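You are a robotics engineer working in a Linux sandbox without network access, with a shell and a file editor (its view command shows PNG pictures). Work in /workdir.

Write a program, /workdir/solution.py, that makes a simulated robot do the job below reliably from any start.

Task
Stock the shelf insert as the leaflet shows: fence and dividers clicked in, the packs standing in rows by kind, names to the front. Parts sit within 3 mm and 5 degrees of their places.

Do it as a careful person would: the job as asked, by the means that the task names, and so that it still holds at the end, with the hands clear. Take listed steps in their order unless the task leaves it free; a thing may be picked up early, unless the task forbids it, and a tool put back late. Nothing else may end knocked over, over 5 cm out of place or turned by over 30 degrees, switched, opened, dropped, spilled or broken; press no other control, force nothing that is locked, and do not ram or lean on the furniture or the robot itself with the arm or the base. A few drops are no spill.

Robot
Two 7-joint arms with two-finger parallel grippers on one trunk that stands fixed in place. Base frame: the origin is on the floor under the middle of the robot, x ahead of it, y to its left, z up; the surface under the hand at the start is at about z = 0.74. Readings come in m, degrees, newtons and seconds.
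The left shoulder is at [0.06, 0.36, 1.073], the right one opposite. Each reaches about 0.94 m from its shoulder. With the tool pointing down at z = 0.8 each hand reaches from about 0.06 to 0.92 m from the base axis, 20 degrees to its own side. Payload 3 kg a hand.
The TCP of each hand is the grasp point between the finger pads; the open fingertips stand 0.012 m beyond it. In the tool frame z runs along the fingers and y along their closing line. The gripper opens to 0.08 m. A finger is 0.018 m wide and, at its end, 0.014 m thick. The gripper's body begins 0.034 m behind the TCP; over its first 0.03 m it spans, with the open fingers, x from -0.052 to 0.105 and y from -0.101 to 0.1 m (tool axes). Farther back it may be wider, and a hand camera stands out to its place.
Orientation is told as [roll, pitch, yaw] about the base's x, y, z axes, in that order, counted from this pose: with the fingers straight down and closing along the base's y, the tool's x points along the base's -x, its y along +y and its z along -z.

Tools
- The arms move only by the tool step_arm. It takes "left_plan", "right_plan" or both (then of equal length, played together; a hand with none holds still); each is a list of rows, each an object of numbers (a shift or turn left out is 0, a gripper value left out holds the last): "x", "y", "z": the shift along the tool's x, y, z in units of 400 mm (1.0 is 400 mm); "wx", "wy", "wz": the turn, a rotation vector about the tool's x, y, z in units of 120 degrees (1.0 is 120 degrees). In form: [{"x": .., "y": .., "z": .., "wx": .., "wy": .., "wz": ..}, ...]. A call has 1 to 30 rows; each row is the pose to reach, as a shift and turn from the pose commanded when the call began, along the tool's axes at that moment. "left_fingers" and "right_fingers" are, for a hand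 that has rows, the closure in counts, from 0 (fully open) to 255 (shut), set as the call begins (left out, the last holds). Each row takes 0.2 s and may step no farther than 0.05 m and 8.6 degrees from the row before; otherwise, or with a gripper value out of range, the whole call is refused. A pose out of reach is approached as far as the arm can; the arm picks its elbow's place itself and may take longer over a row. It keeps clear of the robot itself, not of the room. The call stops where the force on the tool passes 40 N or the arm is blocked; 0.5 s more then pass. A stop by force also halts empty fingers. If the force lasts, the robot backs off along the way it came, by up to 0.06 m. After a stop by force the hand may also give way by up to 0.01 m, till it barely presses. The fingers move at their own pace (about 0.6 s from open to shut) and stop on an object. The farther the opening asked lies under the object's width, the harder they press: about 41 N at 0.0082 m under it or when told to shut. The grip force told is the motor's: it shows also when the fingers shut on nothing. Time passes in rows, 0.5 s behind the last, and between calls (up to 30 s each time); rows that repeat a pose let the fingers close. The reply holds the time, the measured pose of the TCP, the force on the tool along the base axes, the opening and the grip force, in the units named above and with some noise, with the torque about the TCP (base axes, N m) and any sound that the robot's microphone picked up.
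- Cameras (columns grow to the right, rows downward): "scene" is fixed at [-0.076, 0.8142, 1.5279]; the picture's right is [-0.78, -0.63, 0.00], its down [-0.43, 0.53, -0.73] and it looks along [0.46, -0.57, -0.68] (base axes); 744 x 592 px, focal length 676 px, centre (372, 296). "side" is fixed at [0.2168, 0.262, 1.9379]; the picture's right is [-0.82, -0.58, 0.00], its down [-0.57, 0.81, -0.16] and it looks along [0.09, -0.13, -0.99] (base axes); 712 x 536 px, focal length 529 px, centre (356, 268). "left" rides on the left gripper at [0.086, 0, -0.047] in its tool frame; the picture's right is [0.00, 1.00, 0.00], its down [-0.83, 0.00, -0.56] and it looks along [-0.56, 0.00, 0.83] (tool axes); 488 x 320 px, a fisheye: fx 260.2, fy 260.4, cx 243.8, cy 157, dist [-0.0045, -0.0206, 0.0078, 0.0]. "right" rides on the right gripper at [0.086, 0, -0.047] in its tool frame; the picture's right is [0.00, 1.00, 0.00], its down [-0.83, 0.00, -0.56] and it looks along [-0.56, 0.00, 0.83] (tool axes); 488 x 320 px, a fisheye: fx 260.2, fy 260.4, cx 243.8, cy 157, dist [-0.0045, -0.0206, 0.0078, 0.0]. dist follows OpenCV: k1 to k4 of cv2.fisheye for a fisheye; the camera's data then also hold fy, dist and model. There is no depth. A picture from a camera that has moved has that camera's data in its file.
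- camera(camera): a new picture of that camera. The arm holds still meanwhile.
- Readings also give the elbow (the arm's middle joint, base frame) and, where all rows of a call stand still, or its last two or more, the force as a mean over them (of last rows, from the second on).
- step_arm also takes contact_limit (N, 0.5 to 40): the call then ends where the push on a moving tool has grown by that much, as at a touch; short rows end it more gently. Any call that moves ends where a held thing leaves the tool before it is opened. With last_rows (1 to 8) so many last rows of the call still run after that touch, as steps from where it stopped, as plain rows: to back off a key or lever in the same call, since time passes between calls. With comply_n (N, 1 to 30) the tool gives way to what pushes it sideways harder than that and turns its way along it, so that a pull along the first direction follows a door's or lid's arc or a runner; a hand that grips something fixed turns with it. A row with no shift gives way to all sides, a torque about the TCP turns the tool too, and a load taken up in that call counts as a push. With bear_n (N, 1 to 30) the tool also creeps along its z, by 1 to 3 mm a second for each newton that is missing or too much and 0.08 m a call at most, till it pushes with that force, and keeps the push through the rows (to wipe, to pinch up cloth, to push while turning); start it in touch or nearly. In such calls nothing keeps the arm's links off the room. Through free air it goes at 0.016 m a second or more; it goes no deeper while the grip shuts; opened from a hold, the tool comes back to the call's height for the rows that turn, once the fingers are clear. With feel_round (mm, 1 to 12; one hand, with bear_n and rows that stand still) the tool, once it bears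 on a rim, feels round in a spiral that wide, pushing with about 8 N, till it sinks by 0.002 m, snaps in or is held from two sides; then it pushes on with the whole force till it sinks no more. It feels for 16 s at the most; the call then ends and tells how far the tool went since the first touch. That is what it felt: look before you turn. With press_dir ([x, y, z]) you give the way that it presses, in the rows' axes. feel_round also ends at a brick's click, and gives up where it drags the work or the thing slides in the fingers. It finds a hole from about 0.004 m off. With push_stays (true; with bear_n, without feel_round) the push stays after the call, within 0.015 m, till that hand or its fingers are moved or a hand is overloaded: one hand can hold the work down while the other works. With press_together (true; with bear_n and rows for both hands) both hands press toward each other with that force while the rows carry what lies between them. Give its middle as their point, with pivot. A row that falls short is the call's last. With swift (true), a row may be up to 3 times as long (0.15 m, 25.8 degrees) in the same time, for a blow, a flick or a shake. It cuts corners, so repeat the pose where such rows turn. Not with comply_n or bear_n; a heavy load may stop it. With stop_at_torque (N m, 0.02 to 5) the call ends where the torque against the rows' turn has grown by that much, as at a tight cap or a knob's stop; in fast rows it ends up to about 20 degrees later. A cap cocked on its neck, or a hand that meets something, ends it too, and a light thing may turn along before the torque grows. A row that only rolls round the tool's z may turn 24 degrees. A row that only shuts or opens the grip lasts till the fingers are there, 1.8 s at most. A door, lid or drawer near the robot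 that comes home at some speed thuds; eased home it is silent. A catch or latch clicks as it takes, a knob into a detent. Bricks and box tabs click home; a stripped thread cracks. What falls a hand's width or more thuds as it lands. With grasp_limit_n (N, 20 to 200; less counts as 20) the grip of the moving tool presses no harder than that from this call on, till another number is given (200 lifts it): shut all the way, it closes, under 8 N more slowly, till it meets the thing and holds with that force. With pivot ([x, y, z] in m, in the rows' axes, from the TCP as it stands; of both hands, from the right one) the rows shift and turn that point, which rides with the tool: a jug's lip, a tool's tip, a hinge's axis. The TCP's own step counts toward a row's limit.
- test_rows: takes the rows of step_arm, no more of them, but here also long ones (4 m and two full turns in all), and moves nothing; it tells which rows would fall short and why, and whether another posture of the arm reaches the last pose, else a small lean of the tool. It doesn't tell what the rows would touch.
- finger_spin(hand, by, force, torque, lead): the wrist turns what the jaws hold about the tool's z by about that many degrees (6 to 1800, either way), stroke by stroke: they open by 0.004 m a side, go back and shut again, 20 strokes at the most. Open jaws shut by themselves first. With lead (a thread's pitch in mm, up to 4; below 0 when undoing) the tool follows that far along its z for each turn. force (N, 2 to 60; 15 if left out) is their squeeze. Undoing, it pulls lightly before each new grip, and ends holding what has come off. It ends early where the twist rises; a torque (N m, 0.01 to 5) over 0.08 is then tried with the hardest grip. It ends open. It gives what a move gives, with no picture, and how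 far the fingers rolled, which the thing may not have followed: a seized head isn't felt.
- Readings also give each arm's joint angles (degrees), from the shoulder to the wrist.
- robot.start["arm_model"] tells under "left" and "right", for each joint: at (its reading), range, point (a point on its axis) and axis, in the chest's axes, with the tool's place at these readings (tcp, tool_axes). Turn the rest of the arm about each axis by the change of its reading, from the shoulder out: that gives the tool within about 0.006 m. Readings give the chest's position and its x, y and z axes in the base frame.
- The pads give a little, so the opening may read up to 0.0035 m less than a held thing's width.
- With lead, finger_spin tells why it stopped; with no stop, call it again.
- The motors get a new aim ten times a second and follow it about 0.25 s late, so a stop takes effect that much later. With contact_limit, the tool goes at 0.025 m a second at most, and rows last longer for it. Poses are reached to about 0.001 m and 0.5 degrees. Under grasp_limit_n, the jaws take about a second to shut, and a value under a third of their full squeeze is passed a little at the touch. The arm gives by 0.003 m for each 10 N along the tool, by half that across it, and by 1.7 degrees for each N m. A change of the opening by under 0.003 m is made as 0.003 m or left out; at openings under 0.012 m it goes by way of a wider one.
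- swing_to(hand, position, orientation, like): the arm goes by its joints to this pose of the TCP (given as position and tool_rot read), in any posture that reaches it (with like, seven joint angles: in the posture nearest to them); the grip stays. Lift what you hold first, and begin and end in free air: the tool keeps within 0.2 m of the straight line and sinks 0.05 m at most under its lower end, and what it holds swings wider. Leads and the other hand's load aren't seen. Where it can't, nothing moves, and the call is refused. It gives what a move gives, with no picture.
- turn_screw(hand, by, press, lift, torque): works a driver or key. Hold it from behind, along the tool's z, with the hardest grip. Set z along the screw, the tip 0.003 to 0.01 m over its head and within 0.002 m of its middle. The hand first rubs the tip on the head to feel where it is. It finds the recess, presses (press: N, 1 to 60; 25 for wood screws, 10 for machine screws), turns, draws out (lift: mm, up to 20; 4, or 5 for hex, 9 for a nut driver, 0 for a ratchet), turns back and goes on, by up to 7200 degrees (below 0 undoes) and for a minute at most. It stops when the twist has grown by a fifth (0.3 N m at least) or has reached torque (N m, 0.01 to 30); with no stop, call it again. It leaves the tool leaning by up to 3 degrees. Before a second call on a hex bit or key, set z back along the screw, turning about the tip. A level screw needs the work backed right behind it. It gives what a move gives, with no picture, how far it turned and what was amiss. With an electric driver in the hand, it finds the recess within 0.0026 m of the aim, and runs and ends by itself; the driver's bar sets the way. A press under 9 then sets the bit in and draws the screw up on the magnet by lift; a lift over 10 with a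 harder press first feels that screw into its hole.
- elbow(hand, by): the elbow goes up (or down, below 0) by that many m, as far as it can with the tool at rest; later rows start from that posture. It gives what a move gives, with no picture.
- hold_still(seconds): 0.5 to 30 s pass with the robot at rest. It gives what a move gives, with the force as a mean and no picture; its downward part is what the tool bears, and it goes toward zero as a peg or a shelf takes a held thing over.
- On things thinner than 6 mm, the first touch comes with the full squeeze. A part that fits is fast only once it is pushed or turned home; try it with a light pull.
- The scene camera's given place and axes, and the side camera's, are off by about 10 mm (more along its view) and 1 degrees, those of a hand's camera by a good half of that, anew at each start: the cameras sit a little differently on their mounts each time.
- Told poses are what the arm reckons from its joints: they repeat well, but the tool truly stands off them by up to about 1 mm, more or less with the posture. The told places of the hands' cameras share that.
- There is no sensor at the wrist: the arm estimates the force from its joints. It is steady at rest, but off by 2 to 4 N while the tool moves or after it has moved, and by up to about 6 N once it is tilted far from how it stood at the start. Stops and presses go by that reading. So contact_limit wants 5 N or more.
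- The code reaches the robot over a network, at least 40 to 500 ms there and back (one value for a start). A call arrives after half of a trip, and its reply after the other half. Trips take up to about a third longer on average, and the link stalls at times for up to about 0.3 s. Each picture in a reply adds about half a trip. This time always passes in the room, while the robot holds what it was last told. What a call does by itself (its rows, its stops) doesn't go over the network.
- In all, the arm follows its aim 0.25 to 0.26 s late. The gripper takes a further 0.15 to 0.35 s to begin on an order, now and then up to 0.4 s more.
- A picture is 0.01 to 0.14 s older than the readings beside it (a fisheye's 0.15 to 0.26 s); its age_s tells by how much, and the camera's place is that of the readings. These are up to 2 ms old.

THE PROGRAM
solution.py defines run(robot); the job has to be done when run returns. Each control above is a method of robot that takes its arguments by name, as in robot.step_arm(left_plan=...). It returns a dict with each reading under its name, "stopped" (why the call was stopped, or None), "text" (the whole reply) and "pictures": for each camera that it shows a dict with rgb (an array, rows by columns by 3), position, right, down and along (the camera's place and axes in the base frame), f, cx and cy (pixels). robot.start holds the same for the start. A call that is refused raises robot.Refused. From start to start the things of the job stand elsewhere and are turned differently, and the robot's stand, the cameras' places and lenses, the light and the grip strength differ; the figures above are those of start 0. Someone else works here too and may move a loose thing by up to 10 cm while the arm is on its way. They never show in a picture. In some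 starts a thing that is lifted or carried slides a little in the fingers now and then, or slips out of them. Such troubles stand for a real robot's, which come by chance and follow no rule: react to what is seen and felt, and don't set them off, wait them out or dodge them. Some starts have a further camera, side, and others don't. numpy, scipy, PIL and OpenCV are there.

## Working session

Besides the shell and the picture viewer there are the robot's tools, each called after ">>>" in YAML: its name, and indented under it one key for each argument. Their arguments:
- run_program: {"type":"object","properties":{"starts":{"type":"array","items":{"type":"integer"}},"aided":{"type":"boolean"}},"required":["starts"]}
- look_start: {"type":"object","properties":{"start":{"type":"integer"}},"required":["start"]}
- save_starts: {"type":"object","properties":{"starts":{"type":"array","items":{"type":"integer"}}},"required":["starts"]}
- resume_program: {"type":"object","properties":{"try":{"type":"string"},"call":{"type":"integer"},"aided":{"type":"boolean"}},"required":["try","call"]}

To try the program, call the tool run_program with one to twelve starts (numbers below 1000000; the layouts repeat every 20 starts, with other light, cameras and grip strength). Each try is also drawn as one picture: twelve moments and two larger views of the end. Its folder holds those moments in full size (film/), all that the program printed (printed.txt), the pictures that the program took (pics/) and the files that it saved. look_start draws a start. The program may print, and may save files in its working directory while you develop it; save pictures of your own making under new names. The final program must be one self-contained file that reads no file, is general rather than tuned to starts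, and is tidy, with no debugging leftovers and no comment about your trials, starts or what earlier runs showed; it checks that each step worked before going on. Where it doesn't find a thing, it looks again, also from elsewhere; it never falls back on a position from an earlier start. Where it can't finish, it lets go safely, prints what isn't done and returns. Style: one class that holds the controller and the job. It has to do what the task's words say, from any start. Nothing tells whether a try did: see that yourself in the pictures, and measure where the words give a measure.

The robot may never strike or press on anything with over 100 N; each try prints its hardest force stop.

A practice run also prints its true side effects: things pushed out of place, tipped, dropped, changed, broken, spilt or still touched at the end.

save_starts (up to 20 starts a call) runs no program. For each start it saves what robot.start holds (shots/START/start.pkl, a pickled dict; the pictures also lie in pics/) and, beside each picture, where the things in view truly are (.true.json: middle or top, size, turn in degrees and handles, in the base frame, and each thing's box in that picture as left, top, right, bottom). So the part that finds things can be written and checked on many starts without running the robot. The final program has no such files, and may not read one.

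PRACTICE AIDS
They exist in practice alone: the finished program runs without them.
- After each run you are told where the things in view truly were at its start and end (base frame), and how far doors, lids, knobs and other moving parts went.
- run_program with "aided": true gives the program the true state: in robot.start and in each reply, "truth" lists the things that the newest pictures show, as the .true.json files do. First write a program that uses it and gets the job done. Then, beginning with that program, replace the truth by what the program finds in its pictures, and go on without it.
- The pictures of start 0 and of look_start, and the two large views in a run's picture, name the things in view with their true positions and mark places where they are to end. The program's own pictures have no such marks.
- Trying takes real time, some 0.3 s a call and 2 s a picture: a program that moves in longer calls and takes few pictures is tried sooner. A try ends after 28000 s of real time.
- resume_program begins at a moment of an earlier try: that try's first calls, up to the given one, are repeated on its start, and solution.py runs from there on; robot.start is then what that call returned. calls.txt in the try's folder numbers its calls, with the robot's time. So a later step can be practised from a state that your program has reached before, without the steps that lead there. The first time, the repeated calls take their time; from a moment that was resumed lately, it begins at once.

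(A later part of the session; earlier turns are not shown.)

```bash
cd /workdir; cat src/c_see.py
```

```text
    @staticmethod
    def tones(logarithms):
        """Two colour ratios, which shade does not change, and the brightness."""
        return logarithms @ np.array([[1, 0, 1 / 3], [-1, -1, 1 / 3], [0, 1, 1 / 3]], np.float32)

    def develop(self, hand, picture, hands):
        """Make a view of a picture: balance it by the table's colour and rate each pixel for each colour."""
        told = np.eye(4)
        told[:3] = np.transpose([picture[key] for key in ('right', 'down', 'along', 'position')])
        view = SimpleNamespace(hand=hand, told=told, lens=picture, hands=hands)
        rgb = cv2.GaussianBlur(picture['rgb'].astype(np.float32), (0, 0), 0.6)
        small = cv2.GaussianBlur(rgb, (0, 0), 0.7)[::2, ::2]
        palette = self.tones(np.log(self.palette + 6))
        if hand not in self.balance:
            warmth = np.log((small[..., 0] + 6) / (small[..., 2] + 6))
            self.balance[hand] = self.palette[0] / np.median(small[warmth > np.percentile(warmth, 75)], 0)
        for _ in range(4):
            seen = self.tones(np.log(small * self.balance[hand] + 6))
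            table = (np.abs(seen - palette[0]) < (0.08, 0.12, 0.8)).all(2)
            if table.mean() > 0.03:
                self.balance[hand] = self.palette[0] / np.median(small[table], 0)
        view.rgb, view.tones = rgb * self.balance[hand], seen
        apart = seen[:, :, None] - palette
        apart[..., 2] = np.maximum(np.abs(apart[..., 2] + 0.3) - 0.6, 0) * 0.5
        cost = (apart ** 2).sum(3) / (2 * 0.06 ** 2)
        odds = np.exp(cost.min(2, keepdims=True) - cost)
        odds /= odds.sum(2, keepdims=True)
        view.odds = cv2.GaussianBlur(odds, (0, 0), 0.7)
        view.pixels = np.indices(small.shape[:2])[::-1].reshape(2, -1).T * 2.0
        view.depth = np.full(small.shape[:2], np.inf)
        return view

    def hand_parts(self, tool, opening):
        """A hand's body and fingers as things that hide others or stand in the way."""
        fingers = [('finger', tool @ self.pose(turn=(0, 0, turn)) @ self.pose((0, opening / 2, 0))) for turn in (0, 180)]
        return [SimpleNamespace(kind=kind, model=self.models[kind], pose=pose) for kind, pose in [('hand', tool), *fingers]]

    @staticmethod
    def inside(view, pixels, margin=4):
        """Which pixels lie in the picture, whose corners are dark."""
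        middle = np.array(view.rgb.shape[1::-1]) / 2
        off = np.abs(pixels - middle)
        return ((off[..., 0] < middle[0] - margin) & (off[..., 1] < middle[1] - margin)
                & (off[..., 0] + off[..., 1] < 0.92 * middle.sum() - margin))

    def explain(self, views, but=None):
        """Note for each pixel how far away the known things, but one, lie and how well they account for its colour."""
        for view in views:
            things = [thing for thing in self.things + view.hands if thing is not but]
            eye, rays = self.camera(view)[:3, 3], self.rays(view, view.pixels)
            depth, which, _, colour = self.trace(eye, rays, things)
            odds, row = view.odds.reshape(len(rays), -1), np.arange(len(rays))
            base = np.array([thing.model.base for thing in things] + [0])[which]
            known = odds[row, colour] + FADED * odds[row, base] * (colour != base)
            spots = eye[:2] + rays[:, :2] * depth[:, None]
            beyond = (which < 0) & ((spots < self.table[0]) | (spots > self.table[1])).any(1)
            mottled = np.array([thing.kind in ('leaflet', 'finger', 'hand') for thing in things] + [False])
            known[beyond | mottled[which]] = 0.7
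            view.depth, view.known = depth.reshape(view.odds.shape[:2]), known.reshape(view.odds.shape[:2])

    def lookup(self, view, points):
        """For points in a camera's axes: their cells in the view's maps and whether nothing known hides them."""
        pixels = self.project(view.lens, points)
        shown = self.inside(view, pixels)
        cells = np.int32(pixels * shown[..., None] / 2 + 0.5)
        cells = cells[..., 1], cells[..., 0]
        distance = np.sqrt(np.einsum('...i,...i', points, points))
        return cells, shown & (distance < view.depth[cells] + 0.006), distance

    def rate(self, model, poses, views, count=None):
        """For each pose of a model: how much more of the views it explains, how well its colours agree, how much shows."""
        points, normals, tints = model.points[:count], model.normals[:count], model.tints[:count]
        rarity = (np.bincount(model.tints)[tints] / len(model.tints)) ** -0.5
        gain, agreed, total = np.zeros((3, len(poses)))
        for view in views:
            local = np.float32(np.linalg.inv(self.camera(view)) @ poses)
            axes = local[:, :3, :3].transpose(0, 2, 1)
            spots = np.float32(points) @ axes + local[:, None, :3, 3]
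            cells, shown, distance = self.lookup(view, spots)
            facing = np.maximum(-np.einsum('...i,...i', np.float32(normals) @ axes, spots), 0) / distance
            weight = shown * facing * rarity * (0.3 / distance) / rarity.sum()
            odds = view.odds[(*cells, tints)] + FADED * view.odds[(*cells, model.base)] * (tints != model.base)
            gain += (weight * (odds - view.known[cells])).sum(1)
            agreed += (weight * odds).sum(1)
            total += weight.sum(1)
        return gain, agreed / (total + 1e-9), total

    def evolve(self, model, poses, views, spread, rounds=7):
        """The pose that explains the views best, bred from first guesses in steps of about the given spread."""
        for step in range(rounds + 1):
            gain = self.rate(model, poses, views, 150 + 60 * step)[0]
            lowest = (poses[:, 2, :3] @ model.corners.T).min(1) + poses[:, 2, 3]
            best = poses[np.argsort((lowest < TABLE_Z - 0.004) - gain)[:max(2, 24 >> step // 2)]]
            steps = self.random.normal(size=(240, 6)) * spread * 0.7 ** step * self.random.uniform(0.3, 1, (240, 1))
            steps[:len(best)] = 0
            poses = best[np.arange(240) % len(best)]
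            poses[:, :3, :3] = Rotation.from_rotvec(steps[:, 3:]).as_matrix() @ poses[:, :3, :3]
            poses[:, :3, 3] += steps[:, :3]
        return best[0]

    def match_edges(self, thing, view, reach):
        """Look across the thing's visible edges, by up to reach pixels, for the colour steps that belong there."""
        points = self.apply(thing.pose, thing.model.edges[:, :3])
        at = self.pixels(view, points)
        run = self.pixels(view, points + thing.model.edges[:, 3:] @ thing.pose[:3, :3].T * 0.001) - at
        eye = self.camera(view)[:3, 3]
        distance = np.linalg.norm(points - eye, axis=1)
        slant = np.linalg.norm(run, axis=1) * distance / (0.001 * view.lens['f'])
        use = np.flatnonzero(self.inside(view, at, reach + 3) & (slant > 0.3))
        run = self.unit(run[use])
        across = run[:, ::-1] * (1, -1)
        scene = [other for other in self.things + view.hands if other is not thing] + [thing]
        rays = self.rays(view, np.vstack([at[use] - 0.2 * across, at[use] + 0.2 * across]))
        depth, which, upward, colour = (part.reshape(2, -1) for part in self.trace(eye, rays, scene))
        real = ((colour[0] != colour[1]) & (colour != ANY).all(0) & (which == len(scene) - 1).any(0)
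                & (np.abs(depth.min(0) - distance[use]) < 0.0025))
        use, run, across = use[real], run[real], across[real]
        if not len(use):
            return np.zeros((0, 3)), np.zeros((0, 2)), np.zeros((0, 2)), 0
        lit = self.palette[colour[:, real]] * (0.65 + 0.35 * np.maximum(upward[:, real], 0))[..., None]
        expected = self.tones(np.log(lit[1] + 6) - np.log(lit[0] + 6)) * TONE_WEIGHTS

        offsets = np.arange(-reach - 3, reach + 3.1, 0.5)
        line = at[use, None] + across[:, None] * offsets[:, None]
        profile = np.mean([cv2.remap(view.rgb, np.float32(line + side * run[:, None]), None, cv2.INTER_CUBIC,
                                     borderMode=cv2.BORDER_REPLICATE) for side in (-0.8, 0, 0.8)], 0)
        slope = (ndimage.gaussian_filter1d(profile, 1, axis=1, order=1)
                 / (ndimage.gaussian_filter1d(profile, 6, axis=1, mode='nearest') + 8))
        slope = self.tones(slope) * TONE_WEIGHTS
        fitting = np.einsum('nsc,nc->ns', slope, self.unit(expected))
        response = fitting - 0.4 * np.sqrt(np.maximum((slope ** 2).sum(2) - fitting ** 2, 0))
        peaks = (fitting >= np.roll(fitting, 1, 1)) & (fitting > np.roll(fitting, -1, 1)) & (np.abs(offsets) <= reach)
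        best = (response * peaks / (1 + (offsets / reach) ** 2)).argmax(1).clip(1, len(offsets) - 2)
        row = np.arange(len(use))
        before, top, after = (fitting[row, best + shift] for shift in (-1, 0, 1))
        offset = offsets[best] + 0.25 * (before - after) / (before - 2 * top + after - 1e-9)
        found = peaks[row, best] & (response[row, best] > 0.01 + 0.02 * np.linalg.norm(expected, axis=1))
        return thing.model.edges[use[found], :3], (at[use] + across * offset[:, None])[found], across[found], len(use)

    def edge_misses(self, pose, views, matches):
        """By how many pixels the edges of a thing at a pose miss their matches in the views."""
        return np.concatenate([((self.pixels(view, self.apply(pose, points)) - at) * across).sum(1)
                               for view, (points, at, across, _) in zip(views, matches)])

    @staticmethod
    def solve(misses, slack, tolerance):
        """Robust least squares: the parameters, each expected within its slack, that bring the misses to zero."""
        value = np.zeros(len(slack))
        base = misses(value)
        slopes = np.transpose([(misses(row * 1e-5) - base) / 1e-5 for row in np.eye(len(slack))]) * slack
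        for width in tolerance * np.array([4, 2, 1, 1, 1, 1]):
            weighted = slopes.T / (1 + ((base + slopes @ value) / width) ** 2) / 25
            value = -np.linalg.solve(weighted @ slopes + np.eye(len(slack)), weighted @ base)
        return value * slack, base + slopes @ value

    def fit(self, thing, views, freedom):
        """Move the thing onto its edges in the views.  Gives the share of them that fit."""
        for reach in 4, 2.5, 2:
            matches = [self.match_edges(thing, view, reach) for view in views]
            if sum(len(match[0]) for match in matches) < 15:
                return 0
            step, left = self.solve(lambda step: self.edge_misses(self.nudged(thing.pose, step), views, matches),
                                    freedom * np.repeat((0.02, 0.3), 3), max(0.5, reach / 4))
            thing.pose = self.nudged(thing.pose, step)
        return (np.abs(left) < 1.5).sum() / sum(match[3] for match in matches)

    def calibrate(self, hand, views, thing):
        """Find how a hand's camera truly sits from how it sees a thing that stands still."""
        for reach in 9, 6, 4, 3, 2, 2:
            matches = [self.match_edges(thing, view, reach) for view in views]
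            mount, pose = self.mount[hand], thing.pose

            def misses(step):
                self.mount[hand] = mount @ self.nudged(np.eye(4), step[:6])
                thing.pose = self.nudged(pose, step[6:])
                return self.edge_misses(thing.pose, views, matches)

            step, left = self.solve(misses, 0.02 * np.r_[FREE, LEVEL], max(0.5, reach / 4))
            misses(step)
        return (np.abs(left) < 1.5).sum() / (sum(match[3] for match in matches) + 1)

    def resting(self, kind):
        """The pose of a thing that stands as it should on the table's plane."""
        return self.pose((0, 0, TABLE_Z - self.models[kind].low[2]))

    def best_views(self, views, point, count):
        """The views that show the surroundings of a point largest."""
        around = point + np.array(list(product((-0.03, 0.03), (-0.03, 0.03), (0.02,))))
        sizes = []
        for view in views:
            _, shown, distance = self.lookup(view, self.apply(np.linalg.inv(self.camera(view)), around))
            sizes.append((shown / distance).sum())
        return [views[index] for index in np.argsort(sizes)[::-1][:count] if sizes[index] > 0]

    def match_top(self, thing, views):
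        """Move an upright pack to where the print on its top matches the explained views best.  Gives how well it does."""
        model, pitch, slack = thing.model, 0.0005, 24
        across, along = (np.arange(-count, count + 1) for count in np.int32((model.high[1::-1] - 0.003) / pitch))
        ink = model.prints['top'][360 + across[:, None], 360 + along]
        pattern = self.tones(np.log(self.palette[np.where(ink < 255, ink, model.base)] + 6)) * np.float32(TONE_WEIGHTS)
        pattern = cv2.GaussianBlur(pattern, (0, 0), 1.5)
        grid = np.stack(np.meshgrid(*(np.arange(ticks[0] - slack, ticks[-1] + slack + 1) * pitch for ticks in (along, across)),
                                    model.high[2]), -1)[:, :, 0]
        points, flat, total = self.apply(thing.pose, grid), 0, 1e-9
        for view in views:
            local = self.apply(np.linalg.inv(self.camera(view)), points)
            _, shown, distance = self.lookup(view, local)
            weight = np.float32(shown * np.maximum(self.camera(view)[2, 3] - points[..., 2], 0) ** 2 / distance ** 4)[..., None]
            colours = cv2.remap(view.rgb, np.float32(self.project(view.lens, local)), None, cv2.INTER_LINEAR)
            flat, total = flat + weight * self.tones(np.log(colours + 6)), total + weight
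        flat = np.float32(flat / total * TONE_WEIGHTS)
        turns, middle = np.arange(-9, 9.1, 0.75), (np.array(flat.shape[1::-1]) - 1) / 2
        scores = np.array([cv2.matchTemplate(
            cv2.warpAffine(flat, cv2.getRotationMatrix2D(middle, turn, 1), flat.shape[1::-1], borderMode=cv2.BORDER_REPLICATE),
            pattern, cv2.TM_CCOEFF_NORMED) for turn in turns])
        near_best = np.maximum(scores - scores.max() + 0.01, 0)
        turn, row, column = ndimage.center_of_mass(near_best)
        thing.pose = (thing.pose @ self.pose(turn=(0, 0, np.interp(turn, range(len(turns)), turns)))
                      @ self.pose(((column - slack) * pitch, (row - slack) * pitch, 0)))
        return scores.max()

    def settled(self, thing, pose, slack=0.012):
        """The pose near a given one in which a thing would rest flat on the table or in the insert, or None."""
        soles = thing.model.soles @ pose[:3, :3].T
        sole = soles[soles[:, 2].argmin()]
        if thing.kind not in STEPS or sole[2] > -0.97:
            return None if thing.kind in STEPS else pose
        pose = self.nudged(pose, (0, 0, 0, *Rotation.align_vectors([(0, 0, -1)], [sole])[0].as_rotvec()))
        floors = [0] if not self.in_insert(pose) else [FLOOR] if thing.kind in LANES else [GROOVE, FLOOR]
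        gap = min((self.apply(pose, thing.model.corners)[:, 2].min() - TABLE_Z - floor for floor in floors), key=abs)
        return self.raised(pose, -gap) if abs(gap) < slack else None

    def trial(self, thing, views, pose, freedom, spread, doubt):
        """Fit a thing from one guess, which is off by about spread, and judge how well the views bear that out."""
        if spread:
            pose = self.evolve(thing.model, pose[None], views, freedom * np.repeat((spread, spread * 10), 3))
        thing.pose = pose
        share = self.fit(thing, views, freedom)
        gain, agreement, shown = (value[0] for value in self.rate(thing.model, thing.pose[None], views))
        read, due = self.read_print(thing.model, thing.pose, views)
        seen = shown > 0.03 and gain > 0.15 * shown and agreement > 0.5
        sure = seen and agreement > 0.55 and read > 0.2 * due - 1e-6 and share > EDGE_SHARES.get(thing.kind, 0.62)
        return SimpleNamespace(pose=thing.pose, gain=gain, shown=shown, mark=share - doubt, seen=seen, sure=sure,
                               marks=(round(gain / (shown + 1e-9), 2), round(agreement, 2), round(share, 2), round(shown, 2), round(read / (due + 1e-9), 2), doubt))

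    def measure(self, thing, views):
        """Bring a thing from about the right pose to where the explained views show it, at rest if that suits them.

        Gives the best trial, which tells whether the thing is seen there, and whether that is sure.
        """
        start, rest, trials = thing.pose, self.settled(thing, thing.pose), []

        def best():
            shown = max(trial.shown for trial in trials) + 1e-9
            return max(trials, key=lambda trial: trial.mark + trial.gain / shown)

        def attempt(pose, freedom, spread, doubt):
            if pose is not None:
                trials.append(self.trial(thing, views, pose, freedom, spread, doubt))

        attempt(rest, LEVEL, 0, 0)
        attempt(rest, LEVEL, 0.005, 0.03)
        if not any(trial.sure for trial in trials):
            attempt(rest, LEVEL, 0.016, 0.06)
        if thing.kind in BLADES and (start[2, 2] < 0.999 or not any(trial.sure for trial in trials)):
            heading = np.degrees(np.arctan2(start[1, 0], start[0, 0]))
            for roll in 0, LYING, -LYING:
                attempt(self.settled(thing, self.pose(start[:3, 3], (roll, 0, heading)), 0.03), LEVEL, 0.007, 0.03)
        if trials and thing.kind in BLADES:
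            for pose in [best().pose @ self.pose((shift, 0, 0)) for shift in (-0.016, -0.008, 0.008, 0.016)]:
                attempt(pose, LEVEL, 0, 0.02)
        if thing.kind in STEPS and not any(trial.sure and trial.gain > 0.4 * trial.shown for trial in trials):
            attempt(start, FREE, 0, 0.3)
            attempt(start, FREE, 0.006, 0.33)
            attempt(self.settled(thing, thing.pose), LEVEL, 0.002, 0.06)
        found = best()
        for thing.pose in (found.pose, rest) if thing.kind in SOFT else ():
            if thing.pose is not None and thing.pose[2, 2] > 0.999 and (score := self.match_top(thing, views)) > 0.7:
                found.pose, found.seen, found.marks = thing.pose, True, found.marks + (round(float(score), 2),)
                break
        thing.pose, thing.marks = found.pose, found.marks
        return found

    def read_print(self, model, pose, views):
        """How much of a model's print the views show at a pose, and how much they would if it were there."""
        ink = self.tones(np.log(self.palette[model.tints] + 6)) * TONE_WEIGHTS
        inner = (np.abs(model.points) > model.high - 0.005).sum(1) == 1
        read = due = 0
        for view in views:
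            local = np.linalg.inv(self.camera(view)) @ pose
            spots = self.apply(local, model.points)
            cells, shown, distance = self.lookup(view, spots)
            facing = -((model.normals @ local[:3, :3].T) * spots).sum(1) / distance
            for normal, _, _ in FACES.values():
                on = shown & inner & (facing > 0.3) & (model.normals @ normal > 0.95)
                if on.sum() > 20:
                    pattern = ink[on] - ink[on].mean(0)
                    weight = (facing[on] * 0.3 / distance[on]).mean() / 100
                    read += weight * (pattern * view.tones[cells][on] * TONE_WEIGHTS).sum()
                    due += weight * (pattern ** 2).sum()
        return read, due

    def orient(self, thing, views, level):
        """Of the poses in which a pack has the same outline, take the one whose print suits the views best.

        Gives the margin by which it does.
        """
        if thing.kind not in LANES:
            return np.inf
        turns = ((0, 0, 0), (0, 0, 180), (180, 0, 0), (0, 180, 0))[:2 if level else 4]
        poses = [thing.pose @ self.pose(turn=turn) for turn in turns]
        marks = [np.dot(self.read_print(thing.model, pose, views), (1, -0.35)) for pose in poses]
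        marks[0] += thing.margin
        thing.pose = poses[np.argmax(marks)]
        return np.ptp(np.sort(marks)[-2:])

    def new_thing(self, kind, pose):
        """A thing on the map; its margin tells how sure it is which way it faces."""
        return SimpleNamespace(kind=kind, model=self.models[kind], pose=pose, margin=0, clicked=False,
                               tries=0, slides=0)

    def guesses(self, kind, views, level):
        """Rough poses for a thing of a kind where the views show its colour unexplained, the likeliest first."""
        model, rest, freedom = self.models[kind], self.resting(kind), LEVEL if level else FREE
        heights = [rest[2, 3]] if level else TABLE_Z + np.arange(0.01, 0.14, 0.014)
        grid = np.stack(np.meshgrid(*(np.arange(*ends, 0.01) for ends in self.table.T), heights, indexing='ij'), -1)
        width = np.sqrt(np.prod((model.high - model.low)[:2]))
        untried, known = np.ones(grid.shape[:3]), None
        while True:
            if known != len(self.things):
                known = len(self.things)
                self.explain(views)
                votes, count = np.zeros((2, *untried.shape))
                for view in views:
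                    cells, shown, _ = self.lookup(view, self.apply(np.linalg.inv(self.camera(view)), grid))
                    votes += shown * cv2.blur(np.maximum(view.odds[..., model.base] - view.known, 0), (3, 3))[cells]
                    count += shown
                evidence = ndimage.gaussian_filter(votes / (count + 1), (width * 30, width * 30, 0.7))
            cell = np.unravel_index((evidence * untried).argmax(), untried.shape)
            if evidence[cell] * untried[cell] < 0.04:
                return
            untried[np.linalg.norm(grid - grid[cell], axis=-1) < 0.7 * width] = 0
            near = self.best_views(views, grid[cell], 6)
            poses = np.tile(rest, (1000 if level else 4000, 1, 1))
            turns = Rotation.from_euler('z', self.random.uniform(0, 360, (len(poses), 1)), degrees=True)
            if not level:
                sides = Rotation.create_group('O')[self.random.integers(24, size=len(poses))]
                leans = self.random.normal(size=(len(poses), 3)) * self.random.choice((0, 0.4), (len(poses), 1))
                turns = turns * Rotation.from_rotvec(leans) * sides
            poses[:, :3, :3] = turns.as_matrix() @ rest[:3, :3]
            spread = model.radius / 6
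            poses[:, :3, 3] = grid[cell] + self.random.normal(size=(len(poses), 3)) * spread * (1, 1, not level)
            pose = self.evolve(model, poses, near, freedom * np.repeat((spread, 0.15), 3), 4)
            thing = self.new_thing(kind, pose)
            self.orient(thing, views, level)
            thing.trial = self.measure(thing, near)
            self.orient(thing, views, level)
            self.log2(kind, level, thing.trial.sure, thing.pose[:3, 3].round(3), thing.marks, evidence[cell].round(2))
            yield thing

    def find_insert(self, hand, views):
        """Find the insert: the white thing whose edges agree best in all views, once the camera is calibrated on it."""
        found = []
        for guess, turn in product(list(islice(self.guesses('insert', views, True), 3)), (0, 180)):
            insert = self.new_thing('insert', guess.pose @ self.pose(turn=(0, 0, turn)))
            found.append((self.calibrate(hand, views, insert), insert))
            self.log2('insert', found[-1][0], True, insert.pose[:3, 3].round(3), (0,0,0), turn)
            self.mount[hand] = np.eye(4)
        if not found:
            raise RuntimeError('the insert was not found')
        return max(found, key=lambda pair: pair[0])[1]

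    def find_leaflet(self, views):
        guesses = islice(self.guesses('leaflet', views, True), 4)
        self.things += sorted(guesses, key=lambda guess: guess.trial.gain / (guess.trial.shown + 0.05) + guess.trial.mark)[-1:]

    def missing(self, kind):
        return COUNTS[kind] - sum(thing.kind == kind for thing in self.things)

    def search(self, views, last=False):
        """Look in the views for the things whose places are not known: first standing, then lying anyhow.

        If there are no more views to be had, take the best guesses even if they are not sure.
        """
        doubtful = []
        for level, kind in product((True, False), COUNTS):
            if self.missing(kind):
                for thing in islice(self.guesses(kind, views, level), self.missing(kind) + 4):
                    (self.things if thing.trial.sure else doubtful).append(thing)
                    if not self.missing(kind):
                        break
        for thing in sorted(doubtful, key=lambda thing: -thing.trial.gain) if last else ():
            if self.missing(thing.kind) and thing.trial.seen:
                self.things.append(thing)
                self.remeasure(thing, self.best_views(views, thing.pose[:3, 3], 6))

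    def find_table(self, views):
        """The rectangle that the table's top covers."""
        spots = []
        for view in views:
            eye, rays = self.camera(view)[:3, 3], self.rays(view, view.pixels[view.odds[..., 0].ravel() > 0.9])
            rays = rays[rays[:, 2] < -0.5]
            spots.append(eye[:2] + rays[:, :2] * (TABLE_Z - eye[2]) / rays[:, 2:])
        self.table = np.percentile(np.vstack(spots), (0.1, 99.9), axis=0)
```

```bash
cd /workdir; cat src/d_arm.py
```

```text
    # ------------------------------------------------------------------ arms

    def tool(self, hand):
        return self.footing[hand] @ self.pose(self.reading[hand + '_position'], self.reading[hand + '_tool_rot']) @ DOWN

    def lifted(self, hand, height):
        """The tool's pose, brought straight to a height."""
        return self.raised(self.tool(hand), height - self.tool(hand)[2, 3])

    def opening(self, hand):
        return self.reading[hand + '_width']

    @staticmethod
    def shoulder(hand):
        return SHOULDER * (1, SIDES[hand], 1)

    def bearings(self, hand, poses, roll=0):
        """For tool poses: the bearing from the shoulder, the yaw, and the wrist's roll from the middle of its range.

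        Of the rolls that come to the same, it is the one nearest to the given roll.
        """
        offset = poses[..., :2, 3] - self.shoulder(hand)[:2]
        bearing = np.arctan2(offset[..., 1], offset[..., 0])
        yaw = np.arctan2(-poses[..., 1, 0] - poses[..., 0, 1], poses[..., 1, 1] - poses[..., 0, 0])
        return bearing, yaw, roll + (SIDES[hand] * (yaw - bearing) + np.pi / 4 - roll + np.pi) % (2 * np.pi) - np.pi

    def station(self, hand, pose, roll=0):
        """A tool pose as radius and bearing from the shoulder, height, lean about x and y, and the wrist's roll."""
        bearing, yaw, roll = self.bearings(hand, pose, roll)
        lean = self.between(self.pose(turn=(0, 0, np.degrees(yaw))) @ DOWN, pose)[3:5]
        return np.array((np.linalg.norm((pose[:3, 3] - self.shoulder(hand))[:2]), bearing, pose[2, 3], *lean, roll))

    def here(self, hand):
        return self.station(hand, self.tool(hand), np.radians(self.reading[hand + '_joint angles'][6] + 45))

    def route(self, hand, stations, step, turn):
        """Tool poses through the stations, at most step m and turn degrees apart, with a rest at each."""
        poses = []
        for start, end in zip(stations, stations[1:]):
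            radius, bearing, height, lean_x, lean_y, roll = end - start
            length = np.linalg.norm((radius, bearing * max(start[0], end[0]), height))
            angle = np.degrees(abs(bearing + SIDES[hand] * roll) + np.hypot(lean_x, lean_y))
            for radius, bearing, height, lean_x, lean_y, roll in np.linspace(
                    start, end, int(max(length / step, angle / turn)) + 2)[1:]:
                at = (*self.shoulder(hand)[:2] + radius * np.array((np.cos(bearing), np.sin(bearing))), height)
                upright = self.pose(at, (0, 0, np.degrees(bearing + SIDES[hand] * (roll - np.pi / 4)))) @ DOWN
                poses.append(self.nudged(upright, (0, 0, 0, lean_x, lean_y, 0)))
            poses.append(poses[-1])
        return poses

    def rows(self, hand, poses):
        """The rows that lead through tool poses.  Their turns go on past half a turn, as the arm follows them literally."""
        back, steps = np.linalg.inv(self.tool(hand)), [np.zeros(6)]
        for pose in poses:
            step = self.between(np.eye(4), back @ pose)
            turns = [step[3:] + self.unit(step[3:]) * 2 * np.pi * laps for laps in (0, -1, 1)]
            steps.append(np.r_[step[:3], min(turns, key=lambda turn: np.linalg.norm(turn - steps[-1][3:]))])
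        scaled = steps[1:] / np.repeat((0.4, np.radians(120)), 3)
        return {hand + '_plan': [dict(zip(('x', 'y', 'z', 'wx', 'wy', 'wz'), row)) for row in scaled.tolist()]}

    def strain(self, hand, poses):
        """A quick guess at how awkward tool poses are for an arm: above 1, they are hardly in reach."""
        stretch = np.linalg.norm(poses[..., :3, 3] - 0.21 * poses[..., :3, 2] - self.shoulder(hand), axis=-1)
        return np.maximum(np.abs(stretch - 0.545) / 0.255, np.abs(self.bearings(hand, poses)[2]) / np.pi)

    def reaches(self, hand, stations):
        """Whether the arm can follow the way through the stations from where it is."""
        for step in 0.04, 0.06, 0.09, 0.14, 0.3:
            poses = self.route(hand, [self.here(hand), *stations], step, step * 200)
            poses = [pose for pose, following in zip(poses, poses[1:] + [None]) if pose is not following]
            if len(poses) <= 30:
                break
        try:
            text = self.robot.test_rows(**self.rows(hand, poses))['text']
            if 'every row' not in text: self.log('unreached', len(poses), text[text.find('(row'):][:60])
            return 'every row is in reach' in text
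        except self.robot.Refused:
            return False

    def note(self, reply):
        self.reading = reply
        if self.held:
            self.held.pose = self.tool(self.held.hand) @ np.linalg.inv(self.held.grip.pose)

    def check_grip(self):
        """Raise if what was held has left the fingers."""
        thing = self.held
        if thing and (self.opening(thing.hand) < max(thing.width - 0.008, thing.width / 2)
                      or 'left the tool' in str(self.reading['stopped'])):
            self.held = None
            self.forget(thing)
            self.log('SLIP', thing.kind, thing.pose[:3, 3].round(3), 'from', thing.taken_from[:3, 3].round(3))
            raise RuntimeError(f'the {thing.kind} slipped out of the fingers')

    def drive(self, hand, stations, step=0.04, **options):
        """Go through the stations.  Tells whether the way was gone to its end; with a contact_limit it may end early."""
        poses = self.route(hand, [self.here(hand), *stations], step, 6 if self.held else 8)
        for first in range(0, len(poses) - 1, 21):
            part = poses[first:first + 22]
            self.note(self.robot.step_arm(**self.rows(hand, part), **options))
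            self.heard += self.reading['text']
            self.check_grip()
            if self.reading['stopped'] and 'contact_limit' in options:
                return False
            if self.reading['stopped']:
                raise RuntimeError(f'the {hand} arm was stopped: {self.reading["stopped"]}')
            if 'out of reach' in self.reading['text'] and np.abs(self.between(self.tool(hand), part[-1])[:3]).max() > 0.003:
                raise RuntimeError(f'the {hand} arm fell short' + str(self.reading[hand + '_joint angles']) + self.reading['text'].split('arm can')[-1][:50])
        return True

    def move(self, hand, pose, step=0.02, then=(), **options):
        """Go straight to a pose nearby, and then to further ones."""
        return self.drive(hand, [self.station(hand, each, self.here(hand)[5]) for each in (pose, *then)], step, **options)

    @staticmethod
    def jaws(hand, opening):
        return {hand + '_fingers': int(round(255 * (1 - min(opening / 0.08, 1))))}

    def set_jaws(self, hand, opening, **options):
        """Open or shut the fingers, and wait until they stand still."""
        for _ in range(6):
            before = self.opening(hand)
            self.note(self.robot.step_arm(**{hand + '_plan': [{}] * 2}, **self.jaws(hand, opening), **options))
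            now = self.opening(hand)
            if abs(now - opening) < 0.001 or abs(now - before) < 0.0005 and self.reading[hand + '_gripper_force'] > 15:
                break

    @staticmethod
    def skin(box, spacing):
        """Points all over the surface of a box, given in mm."""
        ends = np.reshape(box, (3, 2))
        points = np.array(list(product(*(np.linspace(*pair, int(np.ptp(pair) / spacing) + 2) for pair in ends))))
        return points[(points[..., None] == ends).any((1, 2))] / 1000

    def hand_points(self, opening):
        """Points on the two fingers, and on the rest of the hand, in the tool's axes."""
        finger = self.finger_skin + (0, opening / 2, 0)
        return np.vstack((finger, finger * (1, -1, 1))), self.body_skin

    def room(self, poses, points, things):
        """How far points that ride on the tool stay from everything at these poses."""
        return self.clearance(np.vstack([self.apply(pose, points) for pose in poses]), things).min()

    def obstacles(self, hand, load=None):
        other = self.other(hand)
        return self.but(load) + self.hand_parts(self.tool(other), self.opening(other))

    def way(self, hand, start, pose, load=None, grip=None):
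        """Stations from a station to a pose: up as far as needed to pass over everything, across and down."""
        end = self.station(hand, pose)
        points = np.vstack(self.hand_points(0.08))[::3]
        if load:
            points = np.vstack((points, self.apply(np.linalg.inv(grip), np.vstack((load.model.corners, load.model.points[:200])))))
        things = self.obstacles(hand, load)
        for height in np.arange(SAFE_Z, 1.25, 0.012):
            ends = [np.r_[station[:2], max(station[2], height), station[3:]] for station in (start, end)]
            poses = self.route(hand, [ends[0], *ends], 0.025, 10)
            lowest = min((points @ pose[2, :3]).min() + pose[2, 3] for pose in poses)
            if lowest > SAFE_Z and self.room(poses, points, things) > 0.011:
                break
        return [ends[0]] * int(ends[0][2] > start[2]) + [ends[1]] + [end] * int(ends[1][2] > end[2])

    def load(self, hand):
        return self.held if self.held and self.held.hand == hand else None

    def way_to(self, hand, pose):
        """The way from where a hand is, with what it holds, to a pose."""
        load = self.load(hand)
        return self.way(hand, self.here(hand), pose, load, load and load.grip.pose)

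    def travel(self, hand, pose, **options):
        self.drive(hand, self.way_to(hand, pose), **options)

    def park(self, hand):
        """Take an arm out of the way, into its usual posture; by its joints if it cannot get there otherwise."""
        if hand in self.parked:
            return
        pose = self.pose((0.38, 0.5 * SIDES[hand], 1.2)) @ DOWN
        rises = [[self.station(hand, self.lifted(hand, height), self.here(hand)[5])] for height in (1.12, 1.05, 0.98)
                 if height > self.tool(hand)[2, 3]]
        if stations := next((way for way in (self.way_to(hand, pose), *rises) if self.reaches(hand, way)), None):
            self.drive(hand, stations, **{} if self.load(hand) else self.jaws(hand, 0.08))
        odd = np.abs(np.subtract(self.reading[hand + '_joint angles'], PARKED_JOINTS)).max() > 25
        if odd and self.tool(hand)[2, 3] > SAFE_Z + 0.05:
            try:
                self.note(self.robot.swing_to(hand=hand, position=pose[:3, 3].tolist(), orientation=[0, 0, 0],
                                              like=list(PARKED_JOINTS)))
            except self.robot.Refused:
                print(f'The {hand} arm keeps its posture.')
            self.check_grip()
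        self.parked.add(hand)

    def use(self, hand):
        """Give one arm the room over the table, unless the other holds something out to it."""
        if not self.load(self.other(hand)):
            self.park(self.other(hand))
        self.parked.discard(hand)

    @staticmethod
    def other(hand):
        return 'left' if hand == 'right' else 'right'

    def nearer(self, point):
        return min(SIDES, key=lambda hand: np.linalg.norm(point - self.shoulder(hand)))

    # ------------------------------------------------------------------ looking

    def look(self, hand):
        picture = self.robot.camera(camera=hand)['pictures'][hand]
        return self.develop(hand, picture, [part for side in SIDES for part in self.hand_parts(self.tool(side), self.opening(side))])

    def facing(self, point, distance, tilt, yaw):
        """The tool pose whose camera looks at a point, tilted from straight down toward the direction yaw."""
        pose = self.pose(point, (0, CAMERA_TILT - tilt, yaw)) @ DOWN
        along = np.array((-np.sin(np.radians(CAMERA_TILT)), 0, np.cos(np.radians(CAMERA_TILT))))
        return pose @ self.pose(-distance * along - CAMERA_AT)

    def look_from(self, hand, poses):
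        """Take a picture from the first of the poses that is clear and in reach."""
        self.use(hand)
        points = np.vstack(self.hand_points(0.08))
        fit = (pose for pose in poses if self.strain(hand, pose) < 1 and self.room([pose], points, self.things) > 0.02)
        for pose in islice(fit, 6):
            stations = self.way_to(hand, pose)
            if self.reaches(hand, stations):
                self.drive(hand, stations, **self.jaws(hand, 0.08))
                return [self.look(hand)]
        return []

    def look_around(self, hand, point, distance):
        """Take pictures of a point from several sides."""
        views, bearing = [], np.degrees(self.bearings(hand, self.pose(point))[0])
        for yaw in bearing + SIDES[hand] * np.array((60, -45, -150)):
            views += self.look_from(hand, [self.facing(point, distance + more, tilt, yaw + off) for more, off, tilt
                                           in product((0, 0.08), (0, -25, 25), (32, 45, 15))])
        return views

    def orbit(self, hand, insert):
        """Take pictures of the insert from all sides."""
        point = insert.pose[:3, 3] + (-0.02, 0, 0.01)
        return [view for distance, tilt, yaw in ORBIT
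                for view in self.look_from(hand, [self.facing(point, distance, tilt, yaw * SIDES[hand])])]

    def survey(self, hand):
        """Take pictures of a hand's half of the table."""
        self.use(hand)
        views, side = [], SIDES[hand]
        for (x, y), distance, tilt, yaw in SURVEY:
            self.travel(hand, self.facing((x, y * side, TABLE_Z), distance, tilt, yaw * side), **self.jaws(hand, 0.08))
            views.append(self.look(hand))
        return views
```

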